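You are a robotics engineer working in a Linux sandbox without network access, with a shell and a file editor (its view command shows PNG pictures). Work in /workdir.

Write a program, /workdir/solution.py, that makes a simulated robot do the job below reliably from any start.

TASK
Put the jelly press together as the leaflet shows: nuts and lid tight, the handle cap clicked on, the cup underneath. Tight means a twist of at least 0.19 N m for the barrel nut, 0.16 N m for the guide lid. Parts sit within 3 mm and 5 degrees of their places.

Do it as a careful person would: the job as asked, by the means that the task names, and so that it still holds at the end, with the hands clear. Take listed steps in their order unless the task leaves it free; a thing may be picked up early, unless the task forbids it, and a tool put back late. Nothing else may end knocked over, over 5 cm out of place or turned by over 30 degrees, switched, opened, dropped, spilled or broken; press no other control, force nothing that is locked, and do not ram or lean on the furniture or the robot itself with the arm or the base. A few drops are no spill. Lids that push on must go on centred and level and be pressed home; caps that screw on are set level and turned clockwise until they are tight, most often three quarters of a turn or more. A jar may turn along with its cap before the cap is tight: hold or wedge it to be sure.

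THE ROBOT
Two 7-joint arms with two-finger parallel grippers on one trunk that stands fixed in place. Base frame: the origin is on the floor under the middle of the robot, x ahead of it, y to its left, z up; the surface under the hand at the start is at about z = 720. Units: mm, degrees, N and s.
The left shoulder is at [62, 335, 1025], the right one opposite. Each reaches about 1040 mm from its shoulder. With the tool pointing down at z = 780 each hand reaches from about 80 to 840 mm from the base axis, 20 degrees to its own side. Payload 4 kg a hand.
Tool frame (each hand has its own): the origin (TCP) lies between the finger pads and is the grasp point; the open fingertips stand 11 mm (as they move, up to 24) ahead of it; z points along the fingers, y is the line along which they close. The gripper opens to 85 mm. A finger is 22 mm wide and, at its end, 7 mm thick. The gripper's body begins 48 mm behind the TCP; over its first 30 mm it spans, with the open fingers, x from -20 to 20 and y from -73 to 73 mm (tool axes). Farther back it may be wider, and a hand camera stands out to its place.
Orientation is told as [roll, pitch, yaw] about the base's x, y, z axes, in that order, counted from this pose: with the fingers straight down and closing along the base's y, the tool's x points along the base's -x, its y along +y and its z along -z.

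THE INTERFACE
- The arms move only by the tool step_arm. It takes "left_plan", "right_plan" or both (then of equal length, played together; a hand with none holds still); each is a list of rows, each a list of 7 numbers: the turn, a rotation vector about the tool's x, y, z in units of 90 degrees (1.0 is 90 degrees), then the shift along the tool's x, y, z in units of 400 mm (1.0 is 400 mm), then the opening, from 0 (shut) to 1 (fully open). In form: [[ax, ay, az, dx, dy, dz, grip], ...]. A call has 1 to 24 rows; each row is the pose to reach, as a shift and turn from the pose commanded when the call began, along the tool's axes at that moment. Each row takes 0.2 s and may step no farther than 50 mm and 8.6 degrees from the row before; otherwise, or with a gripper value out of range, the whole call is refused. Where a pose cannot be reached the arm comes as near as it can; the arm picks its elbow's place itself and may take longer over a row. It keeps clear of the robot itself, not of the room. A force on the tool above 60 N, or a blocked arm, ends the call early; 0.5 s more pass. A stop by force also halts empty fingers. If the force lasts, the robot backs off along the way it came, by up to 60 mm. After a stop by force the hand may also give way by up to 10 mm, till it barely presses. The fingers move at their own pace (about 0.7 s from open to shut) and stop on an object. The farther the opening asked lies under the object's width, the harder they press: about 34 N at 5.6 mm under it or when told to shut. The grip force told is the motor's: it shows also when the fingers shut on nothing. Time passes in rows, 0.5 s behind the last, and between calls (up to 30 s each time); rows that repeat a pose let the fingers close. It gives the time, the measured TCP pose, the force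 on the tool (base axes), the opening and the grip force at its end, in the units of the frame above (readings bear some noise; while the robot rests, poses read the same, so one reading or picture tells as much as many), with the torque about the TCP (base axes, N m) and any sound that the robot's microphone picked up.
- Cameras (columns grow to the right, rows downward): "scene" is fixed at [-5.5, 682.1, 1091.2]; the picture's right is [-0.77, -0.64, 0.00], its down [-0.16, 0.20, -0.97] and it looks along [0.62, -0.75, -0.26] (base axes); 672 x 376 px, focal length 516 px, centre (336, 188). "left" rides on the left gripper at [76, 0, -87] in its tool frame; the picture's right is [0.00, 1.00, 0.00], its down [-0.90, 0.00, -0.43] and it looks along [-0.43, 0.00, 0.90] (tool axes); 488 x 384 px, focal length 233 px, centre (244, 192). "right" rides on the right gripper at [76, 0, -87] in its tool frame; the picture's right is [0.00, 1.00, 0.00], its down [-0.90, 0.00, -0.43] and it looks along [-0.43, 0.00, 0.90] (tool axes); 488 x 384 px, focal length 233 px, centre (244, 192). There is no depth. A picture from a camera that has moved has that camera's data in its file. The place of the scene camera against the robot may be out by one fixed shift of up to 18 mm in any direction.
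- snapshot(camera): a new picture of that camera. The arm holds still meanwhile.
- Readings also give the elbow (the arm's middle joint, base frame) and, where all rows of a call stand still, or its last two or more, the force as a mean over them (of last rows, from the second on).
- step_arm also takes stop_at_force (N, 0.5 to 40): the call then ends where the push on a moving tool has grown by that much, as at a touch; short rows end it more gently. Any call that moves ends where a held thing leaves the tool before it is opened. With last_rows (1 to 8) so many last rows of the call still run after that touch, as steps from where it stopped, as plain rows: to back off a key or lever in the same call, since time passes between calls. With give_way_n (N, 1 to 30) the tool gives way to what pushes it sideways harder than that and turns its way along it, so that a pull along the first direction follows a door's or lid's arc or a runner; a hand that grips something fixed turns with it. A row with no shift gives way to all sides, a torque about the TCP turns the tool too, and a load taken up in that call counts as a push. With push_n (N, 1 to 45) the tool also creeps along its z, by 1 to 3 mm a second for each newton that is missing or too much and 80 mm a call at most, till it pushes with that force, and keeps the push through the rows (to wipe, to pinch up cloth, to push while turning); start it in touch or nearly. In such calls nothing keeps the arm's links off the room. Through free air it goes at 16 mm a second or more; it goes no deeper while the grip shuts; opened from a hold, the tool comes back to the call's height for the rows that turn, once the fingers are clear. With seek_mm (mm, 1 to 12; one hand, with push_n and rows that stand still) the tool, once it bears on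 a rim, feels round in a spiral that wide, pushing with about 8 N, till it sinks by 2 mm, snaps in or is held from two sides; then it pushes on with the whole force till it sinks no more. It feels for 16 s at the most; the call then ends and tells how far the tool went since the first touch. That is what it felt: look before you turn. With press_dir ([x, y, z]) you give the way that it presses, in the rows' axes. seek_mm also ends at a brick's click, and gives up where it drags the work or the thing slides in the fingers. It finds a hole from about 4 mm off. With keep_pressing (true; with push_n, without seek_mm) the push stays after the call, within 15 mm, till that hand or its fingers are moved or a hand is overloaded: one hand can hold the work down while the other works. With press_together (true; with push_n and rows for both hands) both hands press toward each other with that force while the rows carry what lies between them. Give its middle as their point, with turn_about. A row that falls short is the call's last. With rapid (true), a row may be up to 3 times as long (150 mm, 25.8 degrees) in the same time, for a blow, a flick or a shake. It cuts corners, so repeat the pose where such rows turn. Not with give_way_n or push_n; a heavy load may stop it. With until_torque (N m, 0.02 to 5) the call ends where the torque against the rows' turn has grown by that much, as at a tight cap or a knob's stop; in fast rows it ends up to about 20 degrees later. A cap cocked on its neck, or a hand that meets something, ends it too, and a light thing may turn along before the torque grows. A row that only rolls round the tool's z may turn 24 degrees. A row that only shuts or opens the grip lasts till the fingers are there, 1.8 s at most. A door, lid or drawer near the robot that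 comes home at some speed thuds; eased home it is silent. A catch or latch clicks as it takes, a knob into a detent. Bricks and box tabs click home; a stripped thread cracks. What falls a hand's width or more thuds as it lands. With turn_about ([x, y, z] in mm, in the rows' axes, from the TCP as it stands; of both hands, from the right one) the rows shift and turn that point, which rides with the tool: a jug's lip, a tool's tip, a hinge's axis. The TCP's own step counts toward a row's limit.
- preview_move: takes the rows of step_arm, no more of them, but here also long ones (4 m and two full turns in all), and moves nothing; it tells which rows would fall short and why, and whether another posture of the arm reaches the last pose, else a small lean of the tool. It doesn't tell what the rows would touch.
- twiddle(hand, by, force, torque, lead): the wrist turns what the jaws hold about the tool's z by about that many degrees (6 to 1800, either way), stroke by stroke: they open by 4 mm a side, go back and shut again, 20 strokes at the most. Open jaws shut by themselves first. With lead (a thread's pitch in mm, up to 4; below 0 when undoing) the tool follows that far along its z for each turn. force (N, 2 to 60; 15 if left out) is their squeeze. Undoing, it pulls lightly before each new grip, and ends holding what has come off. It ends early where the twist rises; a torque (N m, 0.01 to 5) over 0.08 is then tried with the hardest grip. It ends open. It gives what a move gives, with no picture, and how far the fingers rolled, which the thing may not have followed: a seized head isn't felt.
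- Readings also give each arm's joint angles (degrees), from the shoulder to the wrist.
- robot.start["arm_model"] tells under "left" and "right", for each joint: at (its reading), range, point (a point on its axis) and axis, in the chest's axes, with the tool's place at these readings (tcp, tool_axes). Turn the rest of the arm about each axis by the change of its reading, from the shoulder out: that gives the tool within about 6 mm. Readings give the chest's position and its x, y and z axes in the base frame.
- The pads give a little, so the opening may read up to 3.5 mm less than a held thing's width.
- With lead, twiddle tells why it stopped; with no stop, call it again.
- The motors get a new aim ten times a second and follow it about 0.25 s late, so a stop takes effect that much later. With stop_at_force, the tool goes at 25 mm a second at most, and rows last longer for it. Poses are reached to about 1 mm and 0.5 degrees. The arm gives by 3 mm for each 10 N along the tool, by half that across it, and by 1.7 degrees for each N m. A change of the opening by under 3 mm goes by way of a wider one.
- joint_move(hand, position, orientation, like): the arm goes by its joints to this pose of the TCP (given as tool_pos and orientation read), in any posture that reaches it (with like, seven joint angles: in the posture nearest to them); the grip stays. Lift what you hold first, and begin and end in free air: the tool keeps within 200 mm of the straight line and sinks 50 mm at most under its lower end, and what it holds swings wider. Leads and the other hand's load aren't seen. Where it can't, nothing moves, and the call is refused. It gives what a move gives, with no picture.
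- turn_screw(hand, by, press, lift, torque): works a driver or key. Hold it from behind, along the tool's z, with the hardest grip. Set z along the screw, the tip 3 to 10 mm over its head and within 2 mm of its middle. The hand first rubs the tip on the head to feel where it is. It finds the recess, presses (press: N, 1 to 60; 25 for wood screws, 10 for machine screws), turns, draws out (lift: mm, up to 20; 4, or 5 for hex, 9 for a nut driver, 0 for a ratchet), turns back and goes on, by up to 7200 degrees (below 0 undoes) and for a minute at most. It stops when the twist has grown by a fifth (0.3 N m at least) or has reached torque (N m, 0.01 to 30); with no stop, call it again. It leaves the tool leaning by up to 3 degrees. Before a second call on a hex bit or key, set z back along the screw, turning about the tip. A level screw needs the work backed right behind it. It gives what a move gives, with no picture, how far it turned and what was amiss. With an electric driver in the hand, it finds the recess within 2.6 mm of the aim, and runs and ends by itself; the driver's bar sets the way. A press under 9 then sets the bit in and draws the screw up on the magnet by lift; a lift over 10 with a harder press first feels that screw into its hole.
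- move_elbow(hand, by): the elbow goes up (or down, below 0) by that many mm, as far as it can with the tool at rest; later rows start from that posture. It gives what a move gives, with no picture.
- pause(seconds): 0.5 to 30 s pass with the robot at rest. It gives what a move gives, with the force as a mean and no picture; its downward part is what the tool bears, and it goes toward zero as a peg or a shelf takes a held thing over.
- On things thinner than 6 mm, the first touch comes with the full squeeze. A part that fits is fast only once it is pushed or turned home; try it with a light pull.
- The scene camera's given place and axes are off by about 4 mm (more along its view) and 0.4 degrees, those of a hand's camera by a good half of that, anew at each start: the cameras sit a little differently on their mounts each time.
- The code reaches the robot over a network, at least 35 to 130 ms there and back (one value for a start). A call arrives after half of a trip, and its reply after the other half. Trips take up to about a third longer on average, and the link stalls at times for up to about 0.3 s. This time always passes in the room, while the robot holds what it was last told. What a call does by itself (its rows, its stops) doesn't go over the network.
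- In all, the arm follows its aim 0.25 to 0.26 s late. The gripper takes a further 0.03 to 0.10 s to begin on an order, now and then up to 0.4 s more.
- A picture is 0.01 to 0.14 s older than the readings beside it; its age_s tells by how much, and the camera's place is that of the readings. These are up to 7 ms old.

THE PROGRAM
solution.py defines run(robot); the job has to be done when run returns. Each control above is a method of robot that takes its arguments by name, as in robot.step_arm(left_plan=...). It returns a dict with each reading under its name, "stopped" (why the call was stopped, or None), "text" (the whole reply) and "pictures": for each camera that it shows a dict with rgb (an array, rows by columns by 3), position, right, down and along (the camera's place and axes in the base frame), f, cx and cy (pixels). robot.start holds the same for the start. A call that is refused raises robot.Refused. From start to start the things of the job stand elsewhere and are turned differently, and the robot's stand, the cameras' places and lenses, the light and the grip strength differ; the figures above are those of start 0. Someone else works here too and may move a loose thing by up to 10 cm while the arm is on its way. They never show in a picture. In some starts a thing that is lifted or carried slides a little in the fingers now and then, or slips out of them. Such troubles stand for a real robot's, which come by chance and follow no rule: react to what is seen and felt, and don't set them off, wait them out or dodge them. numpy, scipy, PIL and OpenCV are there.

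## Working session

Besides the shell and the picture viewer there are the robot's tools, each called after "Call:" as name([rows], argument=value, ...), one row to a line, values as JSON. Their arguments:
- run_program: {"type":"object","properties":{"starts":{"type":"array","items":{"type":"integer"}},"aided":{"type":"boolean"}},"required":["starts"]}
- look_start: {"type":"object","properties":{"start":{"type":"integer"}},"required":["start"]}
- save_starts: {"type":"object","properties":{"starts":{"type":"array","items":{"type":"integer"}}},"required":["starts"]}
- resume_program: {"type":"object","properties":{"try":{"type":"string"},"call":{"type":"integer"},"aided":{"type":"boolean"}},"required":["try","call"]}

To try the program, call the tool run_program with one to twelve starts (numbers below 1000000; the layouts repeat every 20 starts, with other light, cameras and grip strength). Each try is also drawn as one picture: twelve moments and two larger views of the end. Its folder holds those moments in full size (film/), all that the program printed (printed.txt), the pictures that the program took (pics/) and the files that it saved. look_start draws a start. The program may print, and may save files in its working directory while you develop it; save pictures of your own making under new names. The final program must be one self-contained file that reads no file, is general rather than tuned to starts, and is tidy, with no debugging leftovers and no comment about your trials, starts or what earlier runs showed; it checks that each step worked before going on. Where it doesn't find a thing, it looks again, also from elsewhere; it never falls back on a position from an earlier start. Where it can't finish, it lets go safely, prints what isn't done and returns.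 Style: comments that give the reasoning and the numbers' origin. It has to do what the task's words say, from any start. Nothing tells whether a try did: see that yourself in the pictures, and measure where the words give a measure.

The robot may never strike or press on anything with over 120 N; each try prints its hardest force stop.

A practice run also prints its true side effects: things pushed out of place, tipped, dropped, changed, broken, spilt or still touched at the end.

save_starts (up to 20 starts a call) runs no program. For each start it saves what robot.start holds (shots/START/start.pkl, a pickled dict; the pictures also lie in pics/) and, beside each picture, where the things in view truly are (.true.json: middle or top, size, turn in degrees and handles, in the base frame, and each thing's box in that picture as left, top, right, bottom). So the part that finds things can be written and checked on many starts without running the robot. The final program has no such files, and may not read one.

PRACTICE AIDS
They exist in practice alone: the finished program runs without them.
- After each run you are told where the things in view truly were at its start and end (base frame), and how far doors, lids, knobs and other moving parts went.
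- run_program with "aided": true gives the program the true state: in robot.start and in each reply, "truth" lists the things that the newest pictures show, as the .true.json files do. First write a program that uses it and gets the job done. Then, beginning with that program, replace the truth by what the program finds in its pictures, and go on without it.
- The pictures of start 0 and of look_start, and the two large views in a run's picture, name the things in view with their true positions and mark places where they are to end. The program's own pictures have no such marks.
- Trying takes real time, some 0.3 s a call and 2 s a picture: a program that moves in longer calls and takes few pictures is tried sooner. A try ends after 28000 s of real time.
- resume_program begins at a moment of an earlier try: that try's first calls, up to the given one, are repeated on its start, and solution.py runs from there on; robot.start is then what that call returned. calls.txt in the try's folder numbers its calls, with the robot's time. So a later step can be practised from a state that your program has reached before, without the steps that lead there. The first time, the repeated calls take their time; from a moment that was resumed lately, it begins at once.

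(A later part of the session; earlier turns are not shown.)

```bash
cd /workdir && cat src/c_shapes.py src/d_vision.py
```

```text
# ---------------------------------------------------------------- the shapes of the things and of the hand

class Shape:
    """Solids in a thing's own frame: ('rod', x, y, r, z0, z1) along z, ('bore', ...) cut out, and
    ('box', x0, x1, y0, y1, z0, z1). Those under plain take up room but have no edges worth fitting."""

    def __init__(self, *solids, plain=()):
        self.drawn, self.solids = solids, solids + tuple(plain)
        points = np.vstack([self.edges(s, None)[0] for s in self.solids])
        self.low, self.high = points.min(0), points.max(0)
        self.middle = (self.low + self.high) / 2
        self.radius = float(np.linalg.norm(points - self.middle, axis=1).max())
        self.points = points
        inside = np.random.default_rng(0).uniform(self.low, self.high, (3000, 3))
        self.core = inside[self.distance(inside, filled=True) < -1.5][:150]

    def distance(self, points, filled=False):
        """Signed distance from the surface, below 0 inside."""
        x, y, z = np.moveaxis(points, -1, 0)
        nearest = np.full(x.shape, np.inf)
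        for kind, *s in self.solids:
            gaps = [np.maximum(s[-2] - z, z - s[-1])]
            if kind == 'box':
                gaps += [np.maximum(s[0] - x, x - s[1]), np.maximum(s[2] - y, y - s[3])]
            else:
                gaps += [np.hypot(x - s[0], y - s[1]) - s[2]]
            if kind != 'bore':
                outside = np.sqrt(sum(np.maximum(g, 0) ** 2 for g in gaps))
                nearest = np.minimum(nearest, outside + np.minimum(np.maximum.reduce(gaps), 0))
            elif not filled:
                nearest = np.maximum(nearest, -np.maximum(gaps[0] - 1, gaps[1]))
        return nearest

    @staticmethod
    def edges(solid, eye):
        """Points about 3.5 mm apart on a solid's edges and on its outline from the eye, with their directions."""
        kind, *s = solid
        points, directions = [], []

        def line(a, b):
            a, b = np.array(a, float), np.array(b, float)
            count = min(30, max(2, round(norm(b - a) / 3.5)))
            points.append(a + np.outer((np.arange(count) + 0.5) / count, b - a))
            directions.append(np.tile((b - a) / norm(b - a), (count, 1)))

        if kind == 'box':
            for a, b in itertools.combinations(itertools.product(s[0:2], s[2:4], s[4:6]), 2):
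                if sum(p != q for p, q in zip(a, b)) == 1:
                    line(a, b)
        else:
            x, y, r, z0, z1 = s
            a = np.linspace(0, 2 * np.pi, max(12, 4 * round(r / 1.8)), endpoint=False)
            for z in (z0, z1):
                points.append(np.c_[x + r * np.cos(a), y + r * np.sin(a), np.full(len(a), z)])
                directions.append(np.c_[-np.sin(a), np.cos(a), 0 * a])
            if kind == 'rod':
                sides = np.arange(4) * np.pi / 2
                if eye is not None:
                    half = math.acos(r / max(r, math.hypot(eye[0] - x, eye[1] - y)))
                    sides = math.atan2(eye[1] - y, eye[0] - x) + np.array([-half, half])
                for b in sides:
                    foot = (x + r * math.cos(b), y + r * math.sin(b))
                    line((*foot, z0), (*foot, z1))
        return np.vstack(points), np.vstack(directions)

    def hides(self, points, eye):
        """Which of the points have this shape between them and the eye."""
        rays = eye - points
        rays /= np.linalg.norm(rays, axis=1)[:, None]
        to_middle = self.middle - points
        along = (to_middle * rays).sum(1)
        near = (np.linalg.norm(to_middle - along[:, None] * rays, axis=1) < self.radius) & (along > -self.radius)
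        steps = np.r_[np.arange(0, 8, 0.7), np.arange(8, 2 * self.radius + 8, 2.0)]
        steps = np.maximum(along[near] - self.radius, 0)[:, None] + steps
        hidden = np.zeros(len(points), bool)
        hidden[near] = (self.distance(points[near, None] + steps[..., None] * rays[near, None]) < -0.3).any(1)
        return hidden

    def outline(self, eye):
        """The edge points that can be seen from the eye, and their directions."""
        points, directions = (np.vstack(part) for part in zip(*(self.edges(s, eye) for s in self.drawn)))
        seen = ~self.hides(points, eye)
        return points[seen], directions[seen]


# Sizes in mm, from close pictures: an edge stands where it shows, at the foot of its bevel. The stand's origin
# is on the table under its hole, with x along the studs and -y to its front; a part's is under its axis.
STUD_X, BASE_TOP, PLATE_TOP = 65.0, 14.0, 97.0
SHAPES = {
    'stand': Shape(('box', -85, 85, -64.8, 85, 4.3, 11.7), ('box', -82, 82, -33.9, 78.1, 87.3, 96.4),
                   ('bore', 0, 0, 25.7, 87.3, 96.4),
                   plain=[('box', -30, 30, 58, 78, 12, 87), ('rod', -STUD_X, 0, 3, 96.4, 119), ('rod', STUD_X, 0, 3, 96.4, 119)]),
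    'barrel': Shape(('rod', 0, 0, 24.4, 0, 59.3), ('bore', 0, 0, 22.4, 2.5, 59.3), ('bore', 0, 0, 19.5, 0, 2.5),
                    ('box', 23.5, 77, -8.4, 8.4, 26, 29.7), ('bore', STUD_X, 0, 3.4, 26, 29.7),
                    ('box', -77, -23.5, -8.4, 8.4, 26, 29.7), ('bore', -STUD_X, 0, 3.4, 26, 29.7)),
    'nut': Shape(('rod', 0, 0, 12.15, 5.4, 15.1), ('rod', 0, 0, 8.4, 0.3, 5.4), ('bore', 0, 0, 3.1, 0.3, 15.1)),
    'basket': Shape(('rod', 0, 0, 21.05, 1.3, 67.3), ('bore', 0, 0, 19.7, 3, 67.3)),
    'plunger': Shape(('rod', 0, 0, 18.25, 1.8, 15.4), ('rod', 0, 0, 4.8, 15.4, 105), ('rod', 0, 0, 3.3, 105, 128)),
    'lid': Shape(('rod', 0, 0, 28.85, 0.5, 24), ('rod', 0, 0, 10.8, 24, 31.5), ('bore', 0, 0, 5.2, 20, 31.5),
                 ('bore', 0, 0, 25.5, 0.5, 20)),
    'bar': Shape(('box', -44.9, 44.9, -9, 9, 0.2, 13.5), ('bore', 0, 0, 3.5, 0.2, 13.5)),
    'cap': Shape(('rod', 0, 0, 9.7, 0.6, 11.7), ('bore', 0, 0, 3.8, 0.6, 8), plain=[('rod', 0, 0, 6, 11.7, 15.5)]),
    'cup': Shape(('rod', 0, 0, 28.4, 1.2, 41.5), ('bore', 0, 0, 25.3, 3, 41.5), ('box', -6.3, 6.3, -81.1, -27.8, 27.6, 38.6)),
}
REPEATS = {'stand': 360, 'cup': 360, 'barrel': 180, 'bar': 180}     # the turn after which it looks the same; others are round


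# How a part can come to rest after a fall: its lean from upright, and its turn about its own axis. An ear, the
# handle or the rod's tip then touches the table; the lid may also lie on its boss and rim, the bar stand on end.
FALLEN = {'barrel': ((90, 0), (90, 12), (90, -12), (180, 0)), 'cup': ((90, 74), (90, -74), (180, 0)), 'plunger': ((90, 0), (97.5, 0)),
          'lid': ((90, 0), (158, 0), (180, 0)), 'bar': ((90, 0), (90, 90)),
          'nut': ((90, 0), (180, 0)), 'basket': ((90, 0), (180, 0)), 'cap': ((90, 0), (180, 0))}


def resting(kind, R, x, y, level=TABLE_Z):
    """The pose with these axes in which the thing rests on the level with its middle over x and y."""
    shape = SHAPES[kind]
    under = 0 if R[2, 2] > 0.999 else (shape.points @ R[2]).min()
    return Pose((x, y, level - under) - R @ shape.middle * [1, 1, 0], R)


class Thing:
    def __init__(self, kind, pose=None, shape=None):
        self.kind, self.pose, self.shape = kind, pose, shape or SHAPES[kind]

    @property
    def middle(self):
        return self.pose.out(self.shape.middle)

    @property
    def fallen(self):
        return self.pose.R[2, 2] < 0.999

    def gap(self, points):
        return self.shape.distance(self.pose.into(points), filled=True)

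    def overlaps(self, other):
        """Whether much of its bulk would lie inside the other thing. A hollow part may well cover a small one."""
        return (other.gap(self.pose.out(self.shape.core)) < 0).mean() > 0.15


def tips_ahead(opening):
    """The fingertips swing on 57 mm links: 11 mm ahead of the TCP when open, 25 when shut."""
    return 11.0 + math.sqrt(57.15 ** 2 - (37.7 - (FULL_OPEN - opening) / 2) ** 2) - 43.0


def finger_pieces(opening):
    """The corners of the pads, the links and the palm as convex pieces in the tool frame."""
    half, tip = opening / 2, tips_ahead(min(opening, FULL_OPEN))
    pad = [(half, tip), (half + 7, tip), (half + 12.5, tip - 5), (half + 13, tip - 28), (half, tip - 38)]
    outer = [(half + 2, tip - 30), (half + 18, tip - 28), (half + 32, tip - 38), (63 + half / 4, -70), (60, -90), (30, -80)]
    inner = [(half + 1, tip - 37), (half + 14, tip - 37), (24, -62), (7, -62)]
    palm = [(0, -48), (17, -48), (42, -72), (42, -90), (0, -90)]
    return [np.array([(x, side * y, z) for y, z in outline for x in (-depth, depth)])
            for outline, depth in ((pad, 11), (outer, 14), (inner, 20), (palm, 20)) for side in (-1, 1)]


# Behind the fingers, as one hand's camera sees the other hand: wrist, cable box, camera, its stalk, sensor bar.
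HAND_BACK = Shape(('rod', 0, 0, 38, -150, -90), ('rod', 0, 0, 40, -260, -150), ('rod', 0, 0, 55, -365, -260),
                  ('box', -55, -30, -19, 19, -118, -76),
                  ('box', 64, 101, -15, 15, -113, -76), ('box', 38, 70, -5, 5, -124, -99), ('box', 37, 83, -47, 47, -160, -131))


def hand_points(opening):
    """Points over the hand's surface, in the tool frame."""
    points = [HAND_BACK.points[::2]]
    for corners in finger_pieces(opening):
        ring = corners.reshape(-1, 2, 3)
        rim = np.vstack([np.linspace(a, b, 1 + math.ceil(norm(b[0] - a[0]) / 9), endpoint=False)
                         for a, b in zip(ring, np.roll(ring, 1, axis=0))])
        points += list(np.linspace(rim[:, 0], rim[:, 1], 4))      # so close that no ear of the barrel passes between
    return np.vstack(points)


# ---------------------------------------------------------------- seeing

def sample(image, uv, how=cv2.INTER_LINEAR):
    uv = np.nan_to_num(uv).clip(-1e4, 1e4).astype(np.float32)
    if uv.ndim == 2:
        return sample(image, uv[:, None], how)[:, 0]
    return cv2.remap(image, uv[..., 0], uv[..., 1], how, borderMode=cv2.BORDER_CONSTANT)


def edge_field(lab, blur=0.7):
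    """Each pixel's edge as a vector at twice its angle, nearing length 1 for a clear edge whatever its
    contrast or sign. Grain is about 1 unit of Lab a pixel, so edges count from 2 on."""
    smooth = cv2.GaussianBlur(lab, (0, 0), blur)
    gx, gy = (cv2.Scharr(smooth, cv2.CV_32F, *d, scale=1 / 32) for d in ((1, 0), (0, 1)))
    xx, yy, xy = (gx * gx).sum(2), (gy * gy).sum(2), (gx * gy).sum(2)
    return np.dstack([xx - yy, 2 * xy]) / (xx + yy + 2.0 ** 2)[..., None]


def doubled(normals):
    x, y = normals.T
    return np.c_[x * x - y * y, 2 * x * y]


class View:
    """One picture of a hand's camera."""

    def __init__(self, picture, arm):
        self.arm, self.tool, self.rgb = arm, arm.pose, np.ascontiguousarray(picture['rgb'], np.uint8)
        axes = np.array([picture['right'], picture['down'], picture['along']], float).T
        # The camera's place is taken from the tool's reading, since the moves are measured by that too.
        self.given = Pose(self.tool.out(arm.camera_at), Rot.from_matrix(axes).as_matrix())
        self.f, self.centre = picture['f'], np.array([picture['cx'], picture['cy']]) - 0.5
        self.lab = cv2.cvtColor(self.rgb.astype(np.float32) / 255, cv2.COLOR_RGB2Lab) * np.float32([1, 0.7, 0.7])
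        self.field = edge_field(self.lab)
        # What the hand covers, with 5 pixels to spare for the camera's error on its mount.
        covered = np.zeros(self.rgb.shape[:2], np.uint8)
        for corners in finger_pieces(arm.width):
            uv = self.project(self.tool.out(corners))
            cv2.fillConvexPoly(covered, cv2.convexHull(uv.round().astype(np.int32)), 1)
        covered[[0, -1]] = covered[:, [0, -1]] = 1
        self.free = np.float32(1 - cv2.dilate(covered, np.ones((9, 9), np.uint8)))

    def camera(self):
        mount = self.arm.mount
        return self.given @ Pose(mount[:3], Rot.from_rotvec(mount[3:], degrees=True).as_matrix())

    def project(self, points, camera=None):
        q = (camera or self.camera()).into(points)
        return self.centre + self.f * q[..., :2] / np.maximum(q[..., 2:], 1.0)

    def rays(self, uv):
        rays = np.c_[(uv - self.centre) / self.f, np.ones(len(uv))] @ self.camera().R.T
        return rays / np.linalg.norm(rays, axis=1)[:, None]

    def outline(self, thing, others=()):
        """The thing's edge points in sight: in its own frame, in the picture, and their normals there."""
        camera = self.camera()
        if sample(self.free, self.project(thing.pose.out(thing.shape.points[::7]), camera)).max() < 1:
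            return np.zeros((0, 3)), np.zeros((0, 2)), np.zeros((0, 2))
        own, directions = thing.shape.outline(thing.pose.into(camera.p))
        points = thing.pose.out(own)
        uv = self.project(points, camera)
        along = self.project(thing.pose.out(own + 0.1 * directions), camera) - uv
        length = np.linalg.norm(along, axis=1)
        seen = (sample(self.free, uv) > 0.99) & (length > 0.01)
        for other in others:
            if other is not thing and seen.any():
                seen[seen] = ~other.shape.hides(other.pose.into(points[seen]), other.pose.into(camera.p))
        return own[seen], uv[seen], along[seen, ::-1] * [-1, 1] / length[seen, None]

    def colours(self, thing, others=()):
        """What the picture shows where the thing should be in sight."""
        camera, points = self.camera(), thing.pose.out(thing.shape.core)
        uv = self.project(points, camera)
        seen = sample(self.free, uv) > 0.99
        for other in others:
            if other is not thing and seen.any():
                seen[seen] = ~other.shape.hides(other.pose.into(points[seen]), other.pose.into(camera.p))
        return sample(self.lab, uv)[seen]

    def find_edges(self, uv, normals, reach):
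        """Looks along each normal for the strongest edge nearby; gives how far off it is and how strong."""
        steps = np.arange(-reach - 1, reach + 1.01, 0.25)
        lines = uv[:, None] + normals[:, None] * steps[:, None]
        sideways = normals[:, None, ::-1] * [-1, 1]
        profile = sum(sample(self.lab, lines + k * sideways, cv2.INTER_CUBIC) for k in (-1, 0, 1)) / 3
        slope = np.linalg.norm(profile[:, 4:] - profile[:, :-4], axis=2)
        before, here, after, steps = slope[:, :-2], slope[:, 1:-1], slope[:, 2:], steps[3:-3]
        peaks = np.where((here >= after) & (here > before), here, 0)
        at = np.arange(len(uv)), np.argmax(peaks * np.exp(-0.5 * (steps / (0.6 * reach)) ** 2), axis=1)
        bend = np.minimum(before[at] - 2 * here[at] + after[at], -1e-6)
        return steps[at[1]] + 0.25 * np.clip(0.5 * (before[at] - after[at]) / bend, -1, 1), peaks[at]


def match(thing, views, others=()):
    """How well the pictures show the thing where it is thought to be: about 0.6 if they do, 0 to 0.2 if not."""
    total = count = 0
    for view in views:
        _, uv, normals = view.outline(thing, others)
        if len(uv):
            total += float((sample(view.field, uv) * doubled(normals)).sum())
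            count += len(uv)
    return total / (count + 10)


def pierced_end_down(basket, views):
    """The basket's outline is the same from either end, but its floor is full of edges (0.5 or more) where the far
    half of its mouth shows a smooth wall (0.2 or less). Above 0 if that fits the pose, below 0 if it is reversed."""
    disc, votes = basket.shape.core[np.linalg.norm(basket.shape.core[:, :2], axis=1) < 15, :2], [0.0]
    for view, (z, outward) in itertools.product(views, ((basket.shape.low[2], -1), (basket.shape.high[2], 1))):
        eye = basket.pose.into(view.camera().p) - z * UP
        far = disc[disc @ eye[:2] < 0]
        uv = view.project(basket.pose.out(np.c_[far, np.full(len(far), z)]))
        if outward * eye[2] > 0.5 * norm(eye) and sample(view.free, uv).min() > 0.99:
            votes.append(outward * (0.35 - np.linalg.norm(sample(view.field, uv), axis=1).mean()))
    note('    votes', np.round(votes[1:], 2), basket.pose.R[:, 2].round(1))  #D
    return float(np.mean(votes))


class Palette:
    """For each kind of part, how much more a colour speaks for it than for anything else in the first pictures."""
    BIN, COUNT = np.array([5.0, 1.5, 1.5]), (21, 64, 64)

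    def __init__(self, views, things):
        everything = self.spread([view.lab[view.free > 0][::5] for view in views])
        self.share, self.usual = {}, {}
        for kind in {thing.kind for thing in things}:
            own = self.spread([view.colours(thing, things) for view in views for thing in things if thing.kind == kind])
            self.share[kind] = own / (own + everything + 1e-6)
            self.usual[kind] = (own * self.share[kind]).sum()       # low for steel, which mirrors its surroundings

    def bins(self, lab):
        return tuple(np.moveaxis(np.clip(lab / self.BIN + [0, 32, 32], 0, np.array(self.COUNT) - 1).astype(int), -1, 0))

    def spread(self, samples):
        counts = np.zeros(self.COUNT)
        np.add.at(counts, self.bins(np.vstack(samples)), 1)
        return gaussian_filter(counts / max(1, counts.sum()), 1, mode='nearest')

    def likeness(self, thing, views, others=()):
        """Near 1 if the pictures have the thing's colours where it is thought to be, near 0 if not."""
        if thing.kind not in self.share:
            return 1.0
        shares = self.share[thing.kind][self.bins(np.vstack([view.colours(thing, others) for view in views]))]
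        return min(1.0, shares.sum() / (len(shares) + 10) / self.usual[thing.kind])

    def near(self, kind, view):
        """How well each pixel, or one beside it, goes with the kind."""
        if kind not in self.share:
            return view.free
        shares = np.float32(self.share[kind][self.bins(view.lab)])
        return cv2.dilate(cv2.blur(shares, (3, 3)), np.ones((7, 7), np.uint8))


ON_TABLE = (30, 30, 0, 0, 0, 30)         # how far a fit may shift (mm) and turn (degrees) a thing that stands
MOUNT_ERROR = (1.5, 1.5, 3.0, 0.2, 0.2, 0.2)    # the task's figures for the hands' cameras


def fit(thing, views, others=(), freedom=ON_TABLE, axes=np.eye(3), reaches=(4, 3, 2, 1.5, 1.5), calibrate=()):
    """Moves the thing along and about the axes until its edges lie on the pictures' edges (robust least
    squares). The cameras of the arms in calibrate are moved on their mounts along with it."""
    start = thing.pose
    pivot = start.out(thing.shape.middle * [0, 0, 1])
    spread = np.concatenate([freedom, *[MOUNT_ERROR for _ in calibrate]]).astype(float)
    free = np.flatnonzero(spread)
    x = np.concatenate([np.zeros(6), *[arm.mount for arm in calibrate]])

    def place(x):
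        turn = Rot.from_rotvec(axes @ x[3:6], degrees=True).as_matrix()
        thing.pose = Pose(pivot + turn @ (start.p - pivot) + axes @ x[:3], turn @ start.R)
        for k, arm in enumerate(calibrate, 1):
            arm.mount = x[6 * k:6 * k + 6].copy()

    def errors(x, found):
        place(x)
        return np.concatenate([((view.project(thing.pose.out(own)) - uv) * normals).sum(1) for view, own, uv, normals in found])

    for reach in reaches:
        found, trust = [], []
        for view in views:
            own, uv, normals = view.outline(thing, others)
            if len(own):
                off, strength = view.find_edges(uv, normals, reach)
                found.append((view, own, uv + normals * off[:, None], normals))
                trust.append(np.clip((strength - 1.5) / 7, 0, 1))
        if not found:
            return
        trust, error = np.concatenate(trust), errors(x, found)
        slopes = np.array([(errors(x + 0.01 * np.eye(len(x))[k], found) - error) / 0.01 for k in free]).T
        prior, step = 1 / spread[free] ** 2, np.zeros(len(free))
        for _ in range(5):
            weighted = slopes.T * trust / (1 + ((error + slopes @ step) / (0.25 * reach)) ** 2)
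            step = -np.linalg.solve(weighted @ slopes + np.diag(prior), weighted @ error + prior * x[free])
        x[free] += step
        place(x)


def any_way_up(kind, spot, level, views, weights, count):
    """The likeliest poses of a part that leans on something within 24 mm of a spot, with its lowest point on the
    level. Its outline is tried in turns about 20 degrees apart, against edges that are blurred to match."""
    shifts = np.array(list(itertools.product(range(-24, 25, 4), range(-24, 25, 4), (0, 4))))
    fields = [cv2.GaussianBlur(view.field * weight[..., None], (0, 0), 1.5) for view, weight in zip(views, weights)]
    moves = [view.project(spot + shifts) - view.project(spot) for view in views]

    def best(turns):
        found = []
        for R in turns:
            thing, total, points = Thing(kind, resting(kind, R, *spot[:2], level)), np.zeros(len(shifts)), 10
            for view, field, move in zip(views, fields, moves):
                _, uv, normals = view.outline(thing)
                if len(uv):
                    total += np.tensordot(sample(field, uv + move[:, None]), doubled(normals), 2)
                    points += len(uv)
            found.append((total.max() / points, Thing(kind, thing.pose.shifted(shifts[np.argmax(total)]))))
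        return [thing for _, thing in sorted(found, key=lambda pair: -pair[0])[:count]]

    guesses = best(Rot.random(300, 0).as_matrix())
    if kind in REPEATS:     # with its axis about right, it is turned round that, and end over end
        rolls = [about('x', roll) for roll in range(0, 180, 8)] if kind == 'bar' else \
            [about('x', over) @ about('z', yaw) for over in (0, 180) for yaw in range(0, REPEATS[kind], 15)]
        guesses = best(guess.pose.R @ roll for guess in guesses for roll in rolls)
    return guesses


class Overhead:
    """Pictures laid onto level planes over a piece of the table. Edges that truly lie at a plane's height
    fall on each other there from all views, so a rim of known size and height stands out."""
    CELL = 2.0

    def __init__(self, views, table, centre, half, behind=(), weights=None):
        self.views, self.table, self.behind, self.fields = views, table, behind, {}
        self.weights = weights or [view.free for view in views]
        across = np.arange(-half, half + 1, self.CELL)
        self.xy = np.dstack(np.meshgrid(centre[0] + across, centre[1] + across))

    def layers(self, height):
        """Each view laid onto the plane, with where it sees the plane."""
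        points = np.dstack([self.xy, np.full(self.xy.shape[:2], self.table + height)])
        for view, weight in zip(self.views, self.weights):
            free = view.free.copy()
            for thing in self.behind:
                for solid in thing.shape.solids:
                    uv = view.project(thing.pose.out(Shape.edges(solid, None)[0]))
                    cv2.fillConvexPoly(free, cv2.convexHull(uv.round().astype(np.int32)), 0)
            uv = view.project(points)
            yield sample(view.lab, uv), cv2.erode(sample(free, uv), np.ones((3, 3), np.uint8)), sample(weight, uv)

    def field(self, height):
        if height not in self.fields:
            total = count = 0
            for lab, seen, weight in self.layers(height):
                total, count = total + edge_field(lab, 0.5) * (seen * weight)[..., None], count + seen
            self.fields[height] = total / (count + 0.7)[..., None]
        return self.fields[height]

    def candidates(self, kind, count, lean=0, spin=0):
        """The likeliest places of a thing that rests so, by the level edges that it shows from above."""
        shape, R = SHAPES[kind], about('x', lean) @ about('z', spin)
        rest = resting(kind, R, 0, 0, 0)
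        own, directions = shape.outline(rest.into(1e4 * UP))
        points, directions = rest.out(own), directions @ R.T
        level = (np.abs(directions[:, 2]) < 0.7) & (points[:, 2] > 4)
        points, directions = points[level], directions[level]
        heights = 3 * np.round(points[:, 2] / 3)
        size = math.ceil(np.linalg.norm(points[:, :2], axis=1).max() / self.CELL) + 1
        yaws = np.arange(0, 360 if lean % 180 else REPEATS.get(kind, 1), 4 if kind == 'stand' else 6)
        best, best_yaw = np.full(self.xy.shape[:2], -np.inf), np.zeros(self.xy.shape[:2])
        for yaw in yaws:
            score, turn = 0, about('z', yaw)[:2, :2].T
            for height in np.unique(heights):
                u, v = (points[heights == height, :2] @ turn / self.CELL + size).round().astype(int).T
                for channel, weights in enumerate(-doubled(directions[heights == height, :2] @ turn).T):
                    kernel = np.zeros((2 * size + 1,) * 2, np.float32)
                    np.add.at(kernel, (v, u), weights)
                    score = score + cv2.filter2D(self.field(height)[..., channel], -1, kernel, borderType=cv2.BORDER_CONSTANT)
            best_yaw[score > best] = yaw
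            best = np.maximum(best, score)
        found = []
        for _ in range(count):
            at = np.unravel_index(np.argmax(best), best.shape)
            for back in (0, 180)[:1 + (lean == 90)]:        # from above, a lying part looks much the same either way round
                found.append(Thing(kind, resting(kind, about('z', best_yaw[at] + back) @ R, *self.xy[at], self.table)))
            best[np.linalg.norm(self.xy - self.xy[at], axis=2) < 14] = -np.inf
        return found
```

```bash
cd /workdir && cat src/e_room.py src/f_parts.py
```

```text
# ---------------------------------------------------------------- the room round the work

def feature_points(views):
    """Points on printed and patterned surfaces, from features that two views agree on."""
    sift, described, points = cv2.SIFT_create(contrastThreshold=0.02), [], [np.zeros((0, 3))]
    for view in views:
        keys, words = sift.detectAndCompute(cv2.cvtColor(view.rgb, cv2.COLOR_RGB2GRAY), view.free.astype(np.uint8))
        if len(keys) > 1:
            described.append((view.camera().p, view.rays(np.array([key.pt for key in keys]) - 0.25), words))
    for (a, rays_a, words_a), (b, rays_b, words_b) in itertools.combinations(described, 2):
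        pairs = [(m.queryIdx, m.trainIdx) for m, rival in cv2.BFMatcher().knnMatch(words_a, words_b, k=2)
                 if m.distance < 0.8 * rival.distance]
        if pairs:
            u, v = (rays[list(at)] for rays, at in zip((rays_a, rays_b), zip(*pairs)))
            cos = np.minimum((u * v).sum(1), 0.9999)
            s = (u - cos[:, None] * v) @ (b - a) / (1 - cos ** 2)
            t = s * cos - v @ (b - a)
            p, q = a + s[:, None] * u, b + t[:, None] * v
            sound = (np.linalg.norm(p - q, axis=1) < 2.5) & (cos < math.cos(math.radians(12))) & (s > 80) & (t > 80) & (s < 800)
            points.append((p + q)[sound] / 2)
    return np.vstack(points)


def find_leaflet(views):
    """The leaning plane that most features above the table lie on, as a frame on its foot line (x along
    the foot, y away behind it), with its slope and the features on it; None if there is none."""
    points = feature_points(views)
    points = points[(points[:, 2] > TABLE_Z + 15) & (points[:, 2] < TABLE_Z + 320)]
    on, dice = np.zeros(len(points), bool), np.random.default_rng(0)
    for _ in range(1500 if len(points) > 20 else 0):
        a, b, c = points[dice.choice(len(points), 3, replace=False)]
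        normal = np.cross(b - a, c - a)
        if 0.1 * norm(normal) < abs(normal[2]) < 0.8 * norm(normal):
            on = max(on, np.abs((points - a) @ normal) < 2.5 * norm(normal), key=np.sum)
    if on.sum() < 20:
        return None
    points = points[on]
    normal = np.linalg.svd(points - points.mean(0), full_matrices=False)[2][2]
    normal *= np.sign(normal[2])
    slope = norm(normal[:2]) / normal[2]
    foot = upright(*points.mean(0), math.degrees(math.atan2(normal[0], -normal[1])))
    return foot.shifted((TABLE_Z - foot.p[2]) * (UP + foot.R[:, 1] / slope)), slope, points


class Heights:
    """How high things reach (base z) over each 2 mm cell of the room ahead; 0 where the table is bare."""
    CELL, CORNER, COUNT = 2.0, np.array([0.0, -600.0]), 601

    def __init__(self, room=None, things=()):
        self.grid = np.zeros((self.COUNT, self.COUNT), np.float32) if room is None else room.grid.copy()
        self.grown = {}
        for thing in things:
            for solid in thing.shape.solids:
                points, patch = thing.pose.out(Shape.edges(solid, None)[0]), np.zeros_like(self.grid)
                cv2.fillConvexPoly(patch, cv2.convexHull(self.cells(points).round().astype(np.int32)), points[:, 2].max())
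                np.maximum(self.grid, patch, out=self.grid)

    def cells(self, points):
        return (points[..., :2] - self.CORNER) / self.CELL

    def lift_needed(self, poses, body, margin):
        """How far each pose must rise for the body's points to pass everything by the margin."""
        if margin not in self.grown:
            size = 2 * round(margin / self.CELL) + 1
            self.grown[margin] = cv2.dilate(self.grid, cv2.getStructuringElement(cv2.MORPH_ELLIPSE, (size, size)))
        points = np.array([pose.out(body) for pose in poses])
        return (sample(self.grown[margin], self.cells(points), cv2.INTER_NEAREST) + margin - points[..., 2]).max(1)

    def clearance(self, poses, body):
        """How near the body comes to anything, in steps of 2 mm up to 14."""
        return sum(2.0 * (self.lift_needed(poses, body, margin) <= 0) for margin in range(2, 16, 2))


def map_room(views, known):
    """What stands round the work: the leaflet as a ramp, and the rest by where no view shows bare table.
    Gives two maps: of the leaflet alone, and with the rest, whose height of 80 is a guess."""
    sure, likely = Heights(), Heights()
    half = Heights.CELL * (Heights.COUNT - 1) / 2
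    overhead = Overhead(views, TABLE_Z, Heights.CORNER + half, half)
    leaflet = find_leaflet(views)
    if leaflet:
        foot, slope, features = leaflet
        x, y, _ = np.moveaxis(foot.into(np.dstack([overhead.xy, overhead.xy[..., :1]])), -1, 0)
        along = foot.into(features)[:, 0]
        # The sheet's blank border bears no features, so it is taken as 80 wider each way; it is 265 high.
        behind = (y > 0) & (x > along.min() - 80) & (x < along.max() + 80)
        sure.grid[behind] = TABLE_Z + np.minimum(slope * y[behind], 275)
    taken = cv2.dilate(Heights(things=known).grid, np.ones((13, 13), np.uint8)) > 0
    near = (np.linalg.norm(overhead.xy - known[0].pose.p[:2], axis=2) < 200) & ~taken
    bare = np.zeros(taken.shape, bool)
    for lab, seen, _ in overhead.layers(0):
        if (seen[near] > 0.99).sum() > 2000:
            lab = cv2.blur(lab, (3, 3))
            table = np.median(lab[near & (seen > 0.99)], axis=0)
            light = lab[..., 0] / table[0]        # a shadow takes up to half of the light and leaves the hue
            bare |= (seen > 0.99) & (light > 0.5) & (np.linalg.norm(lab[..., 1:] - light[..., None] * table[1:], axis=2) < 3)
    other = cv2.morphologyEx(np.uint8(~bare & ~taken), cv2.MORPH_OPEN, np.ones((9, 9), np.uint8))
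    _, patches, sizes, _ = cv2.connectedComponentsWithStats(other)
    other[sizes[patches, cv2.CC_STAT_AREA] < 700] = 0       # patches under 53 mm square are blind spots behind parts
    likely.grid = np.maximum(sure.grid, np.float32(other) * (TABLE_Z + 80))
    return sure, likely


# ---------------------------------------------------------------- how the parts are held, and where they go

@dataclass
class Grip:
    width: float            # what the gripper reads on it
    tips: float             # height of the fingertips on the part
    hold: float             # height of the middle of the pads' contact
    yaws: tuple = tuple(range(0, 360, 15))      # of the tool against the part
    spots: tuple = ((0, 0),)                    # where on the part it may be held, the best first

    def tool(self, spot, yaw, pitch):
        """The tool's pose in the part's frame; a leaning fingertip's lower corner keeps 2.5 mm off the table."""
        lean, ahead = math.radians(pitch), tips_ahead(self.width)
        z = max(self.tips, 2.5 + 11 * abs(math.sin(lean))) + ahead * math.cos(lean)
        tool = tool_pose((*spot, z), yaw, pitch)
        return tool.shifted((self.hold - z) / math.cos(lean) * tool.R[:, 2] * [1, 1, 0])


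GRIPS = {
    # Above the ears, and across them so that the camera sees one.
    'barrel': Grip(50.1, 36.5, 48, yaws=tuple(half + off for half in (0, 180) for off in range(-45, 46, 15))),
    'nut': Grip(24.1, 2.8, 10),
    # Only 9.5 mm of it stand out of the barrel, so it is held by its top and slides the last 7 mm.
    'basket': Grip(42.6, 51.5, 59),
    'plunger': Grip(10.0, 75, 90),
    # By the top of the rim: any deeper, and the palm would meet the plunger's rod.
    'lid': Grip(57.4, 12.2, 18),
    'bar': Grip(17.8, 2.5, 7, yaws=(0, 180), spots=((0, 0), (22, 0), (-22, 0))),
    'cap': Grip(19.9, 2.6, 7),
    'cup': Grip(14.2, 27.5, 33, yaws=(90, 270), spots=((0, -71),)),
}
PITCHES = (0, 10, -10, 20, -20, 30, -30)


@dataclass(eq=False)
class Hold:
    tool: Pose              # in the part's frame
    width: float
    cost: float = 0.0       # of using it rather than the plainest

    @property
    def opening(self):
        return self.width + 13.0


def upright_holds(kind, for_its_place=True):
    grip = GRIPS[kind]
    yaws, pitches, spots = grip.yaws, PITCHES, grip.spots
    if not for_its_place and kind == 'bar':
        spots += ((35, 0), (-35, 0))                    # its end may be all that stands clear
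    if for_its_place and kind == 'cup':
        yaws, pitches = (90,), (-14, -8, -22, -30)      # camera outward and wrist leaning out, to pass the lid
    if for_its_place and kind == 'lid':
        pitches = PITCHES[:5]                           # leaning farther, the links would meet the rod
    return [Hold(grip.tool(spot, yaw, pitch), grip.width,
                 abs(pitch - pitches[0]) / 8 + math.dist(spot, spots[0]) / 7 + (kind == 'barrel') * abs(wrap(2 * yaw)) / 60)
            for spot, yaw, pitch in itertools.product(spots, yaws, pitches)]


def next_ups(part):
    """The directions in a fallen part that may come up next, a quarter turn nearer to upright. The bar is longer
    than the fingers open, so from its side it goes by way of standing on end; either face of it may be the top."""
    x, y, z = np.eye(3)
    up = part.pose.R[2]
    if part.kind == 'bar':
        return [x, -x] if abs(up[1]) > max(abs(up[2]), 0.1) else [way for way in (z, -z) if up @ way > -0.5]
    if up[2] > -0.5:
        return [z]
    if up[2] > -0.98:
        return [unit(up * [1, 1, 0])]
    return {'barrel': [y, -y], 'cup': [x, -x]}.get(part.kind) or [about('z', yaw) @ x for yaw in range(0, 360, 45)]


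def fallen_holds(part, body, next_up, turned):
    """Holds on that piece of the part by which that direction can be turned up about the line that the fingers close along (or by which
    the part can be moved as it lies), and the part's axes after that. The hand leans by half of the turn one way
    to take the part and by the rest the other way to set it down, and stays off the table both times."""
    up = part.pose.R[2]
    across, angle = unit(np.cross(next_up, up) + 1e-9), math.degrees(math.acos(min(1, next_up @ up))) * turned
    before = resting(part.kind, part.pose.R, 0, 0, 0)
    after = resting(part.kind, part.pose.R @ Rot.from_rotvec(angle * across, degrees=True).as_matrix(), 0, 0, 0)
    if part.kind == 'bar':      # the pads have to lie flat on two of its sides
        across = max(np.vstack([np.eye(3)[1:], -np.eye(3)[1:]]), key=lambda side: side @ across)
    width = float(np.ptp(body.points @ across))
    axis = 0 if part.kind == 'bar' else 2
    spine = body.middle + np.outer(np.arange(body.low[axis], body.high[axis]) - body.middle[axis], np.eye(3)[axis])
    shut, opened, tip = hand_points(width), hand_points(width + 13), tips_ahead(width)
    holds = []
    for lean, side in itertools.product(angle / 2 + np.array([0, -8, 8, -16, 16]), (1, -1)):
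        ahead = Rot.from_rotvec(-lean * across, degrees=True).apply(unit((up @ across) * across - up))
        R = np.array([np.cross(side * across, ahead), side * across, ahead]).T
        found = []
        for point, beyond, beside in itertools.product(spine[::math.ceil(len(spine) / 15)], (0, 2, 4, 7, 11), (0, 5, -5)):
            tool = Pose(point + R @ (beside, 0, beyond - tip), R)
            x, _, z = tool.into(spine).T
            pinched = spine[(np.abs(x) < 11) & (z <= tip) & (z > tip - 30)]
            # The more of its length between the pads, and the nearer its middle, the better.
            if len(pinched) > min(9, len(spine) / 3):
                found.append((20 / len(pinched) + norm(pinched.mean(0) - part.shape.core.mean(0)) / 20 + (abs(beside) - beyond) / 20, tool))
        taken = []
        for cost, tool in sorted(found, key=lambda pair: pair[0]):
            # It may be let fall the last 2 mm; the open fingers must pass it both from above and away again.
            if all(norm(tool.p - p) > 14 for p in taken) and (before @ tool).out(shut)[:, 2].min() > 1.5 \
                    and (after @ tool).out(shut)[:, 2].min() > -2:
                swept = tool.out(opened) + np.array([rise * pose.R[2] for pose in (before, after) for rise in range(0, 60, 6)])[:, None]
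                if part.shape.distance(swept, filled=True).min() > 3:
                    camera_under = R[:, 0] @ up < -0.35
                    holds.append(Hold(tool, width, cost + abs(lean - angle / 2) / 10 + 2 * camera_under))
                    taken.append(tool.p)
    return holds, after.R


def table_holds(part, turned=True):
    """The holds by which a part can be set down on the table, each list with the part's axes there."""
    if part.pose.R[2, 2] > 0.9:
        return [(upright_holds(part.kind, False), np.eye(3))]
    bodies = [Shape(solid) for solid in part.shape.drawn[:2 if part.kind == 'plunger' else 1]]      # its head or its rod
    return [fallen_holds(part, body, up, turned) for body in bodies for up in next_ups(part)[:None if turned else 1]]


@dataclass
class Step:
    """Heights are those of the part's underside above the table, as felt by lowering it."""
    kind: str
    seat: float             # where it ends
    entry: float            # where it first meets what guides it
    x: float = 0.0
    thread: float = 0.0     # the pitch
    rests: float = None     # where it rests on the start of its thread or on its catch

    def ways(self, stand):
        """The ways in, each as poses of the part from above the entry to where it is lowered."""
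        if self.kind == 'cup':
            # From the front or a side, between the rails' top (21.5) and the barrel's underside (72 less its own
            # 41.5), to 4 mm before the stop at the back.
            return [[stand @ upright(x, y, self.entry + 4), stand @ upright(0, -4, self.entry + 4)]
                    for x, y in ((0, -82), (122, -4), (-122, -4))]
        return [[stand @ upright(self.x, 0, self.entry + 3, yaw)] for yaw in range(0, 360, REPEATS.get(self.kind, 20))]

    def place(self, stand, height=None):
        return stand @ upright(self.x, 0, height or self.seat)


# In the leaflet's order.
STEPS = [Step('barrel', 72, 98),
         Step('nut', 102, 119, -STUD_X, thread=1, rests=107.7),
         Step('nut', 102, 119, STUD_X, thread=1, rests=107.7),
         Step('basket', 74.5, 132),
         Step('plunger', 77.5, 141.5),
         Step('lid', 122, 206.5, thread=3, rests=127.8),
         Step('bar', 183, 206.5),
         Step('cap', 197.5, 206.5, rests=199),
         Step('cup', 14, 21.5)]
```

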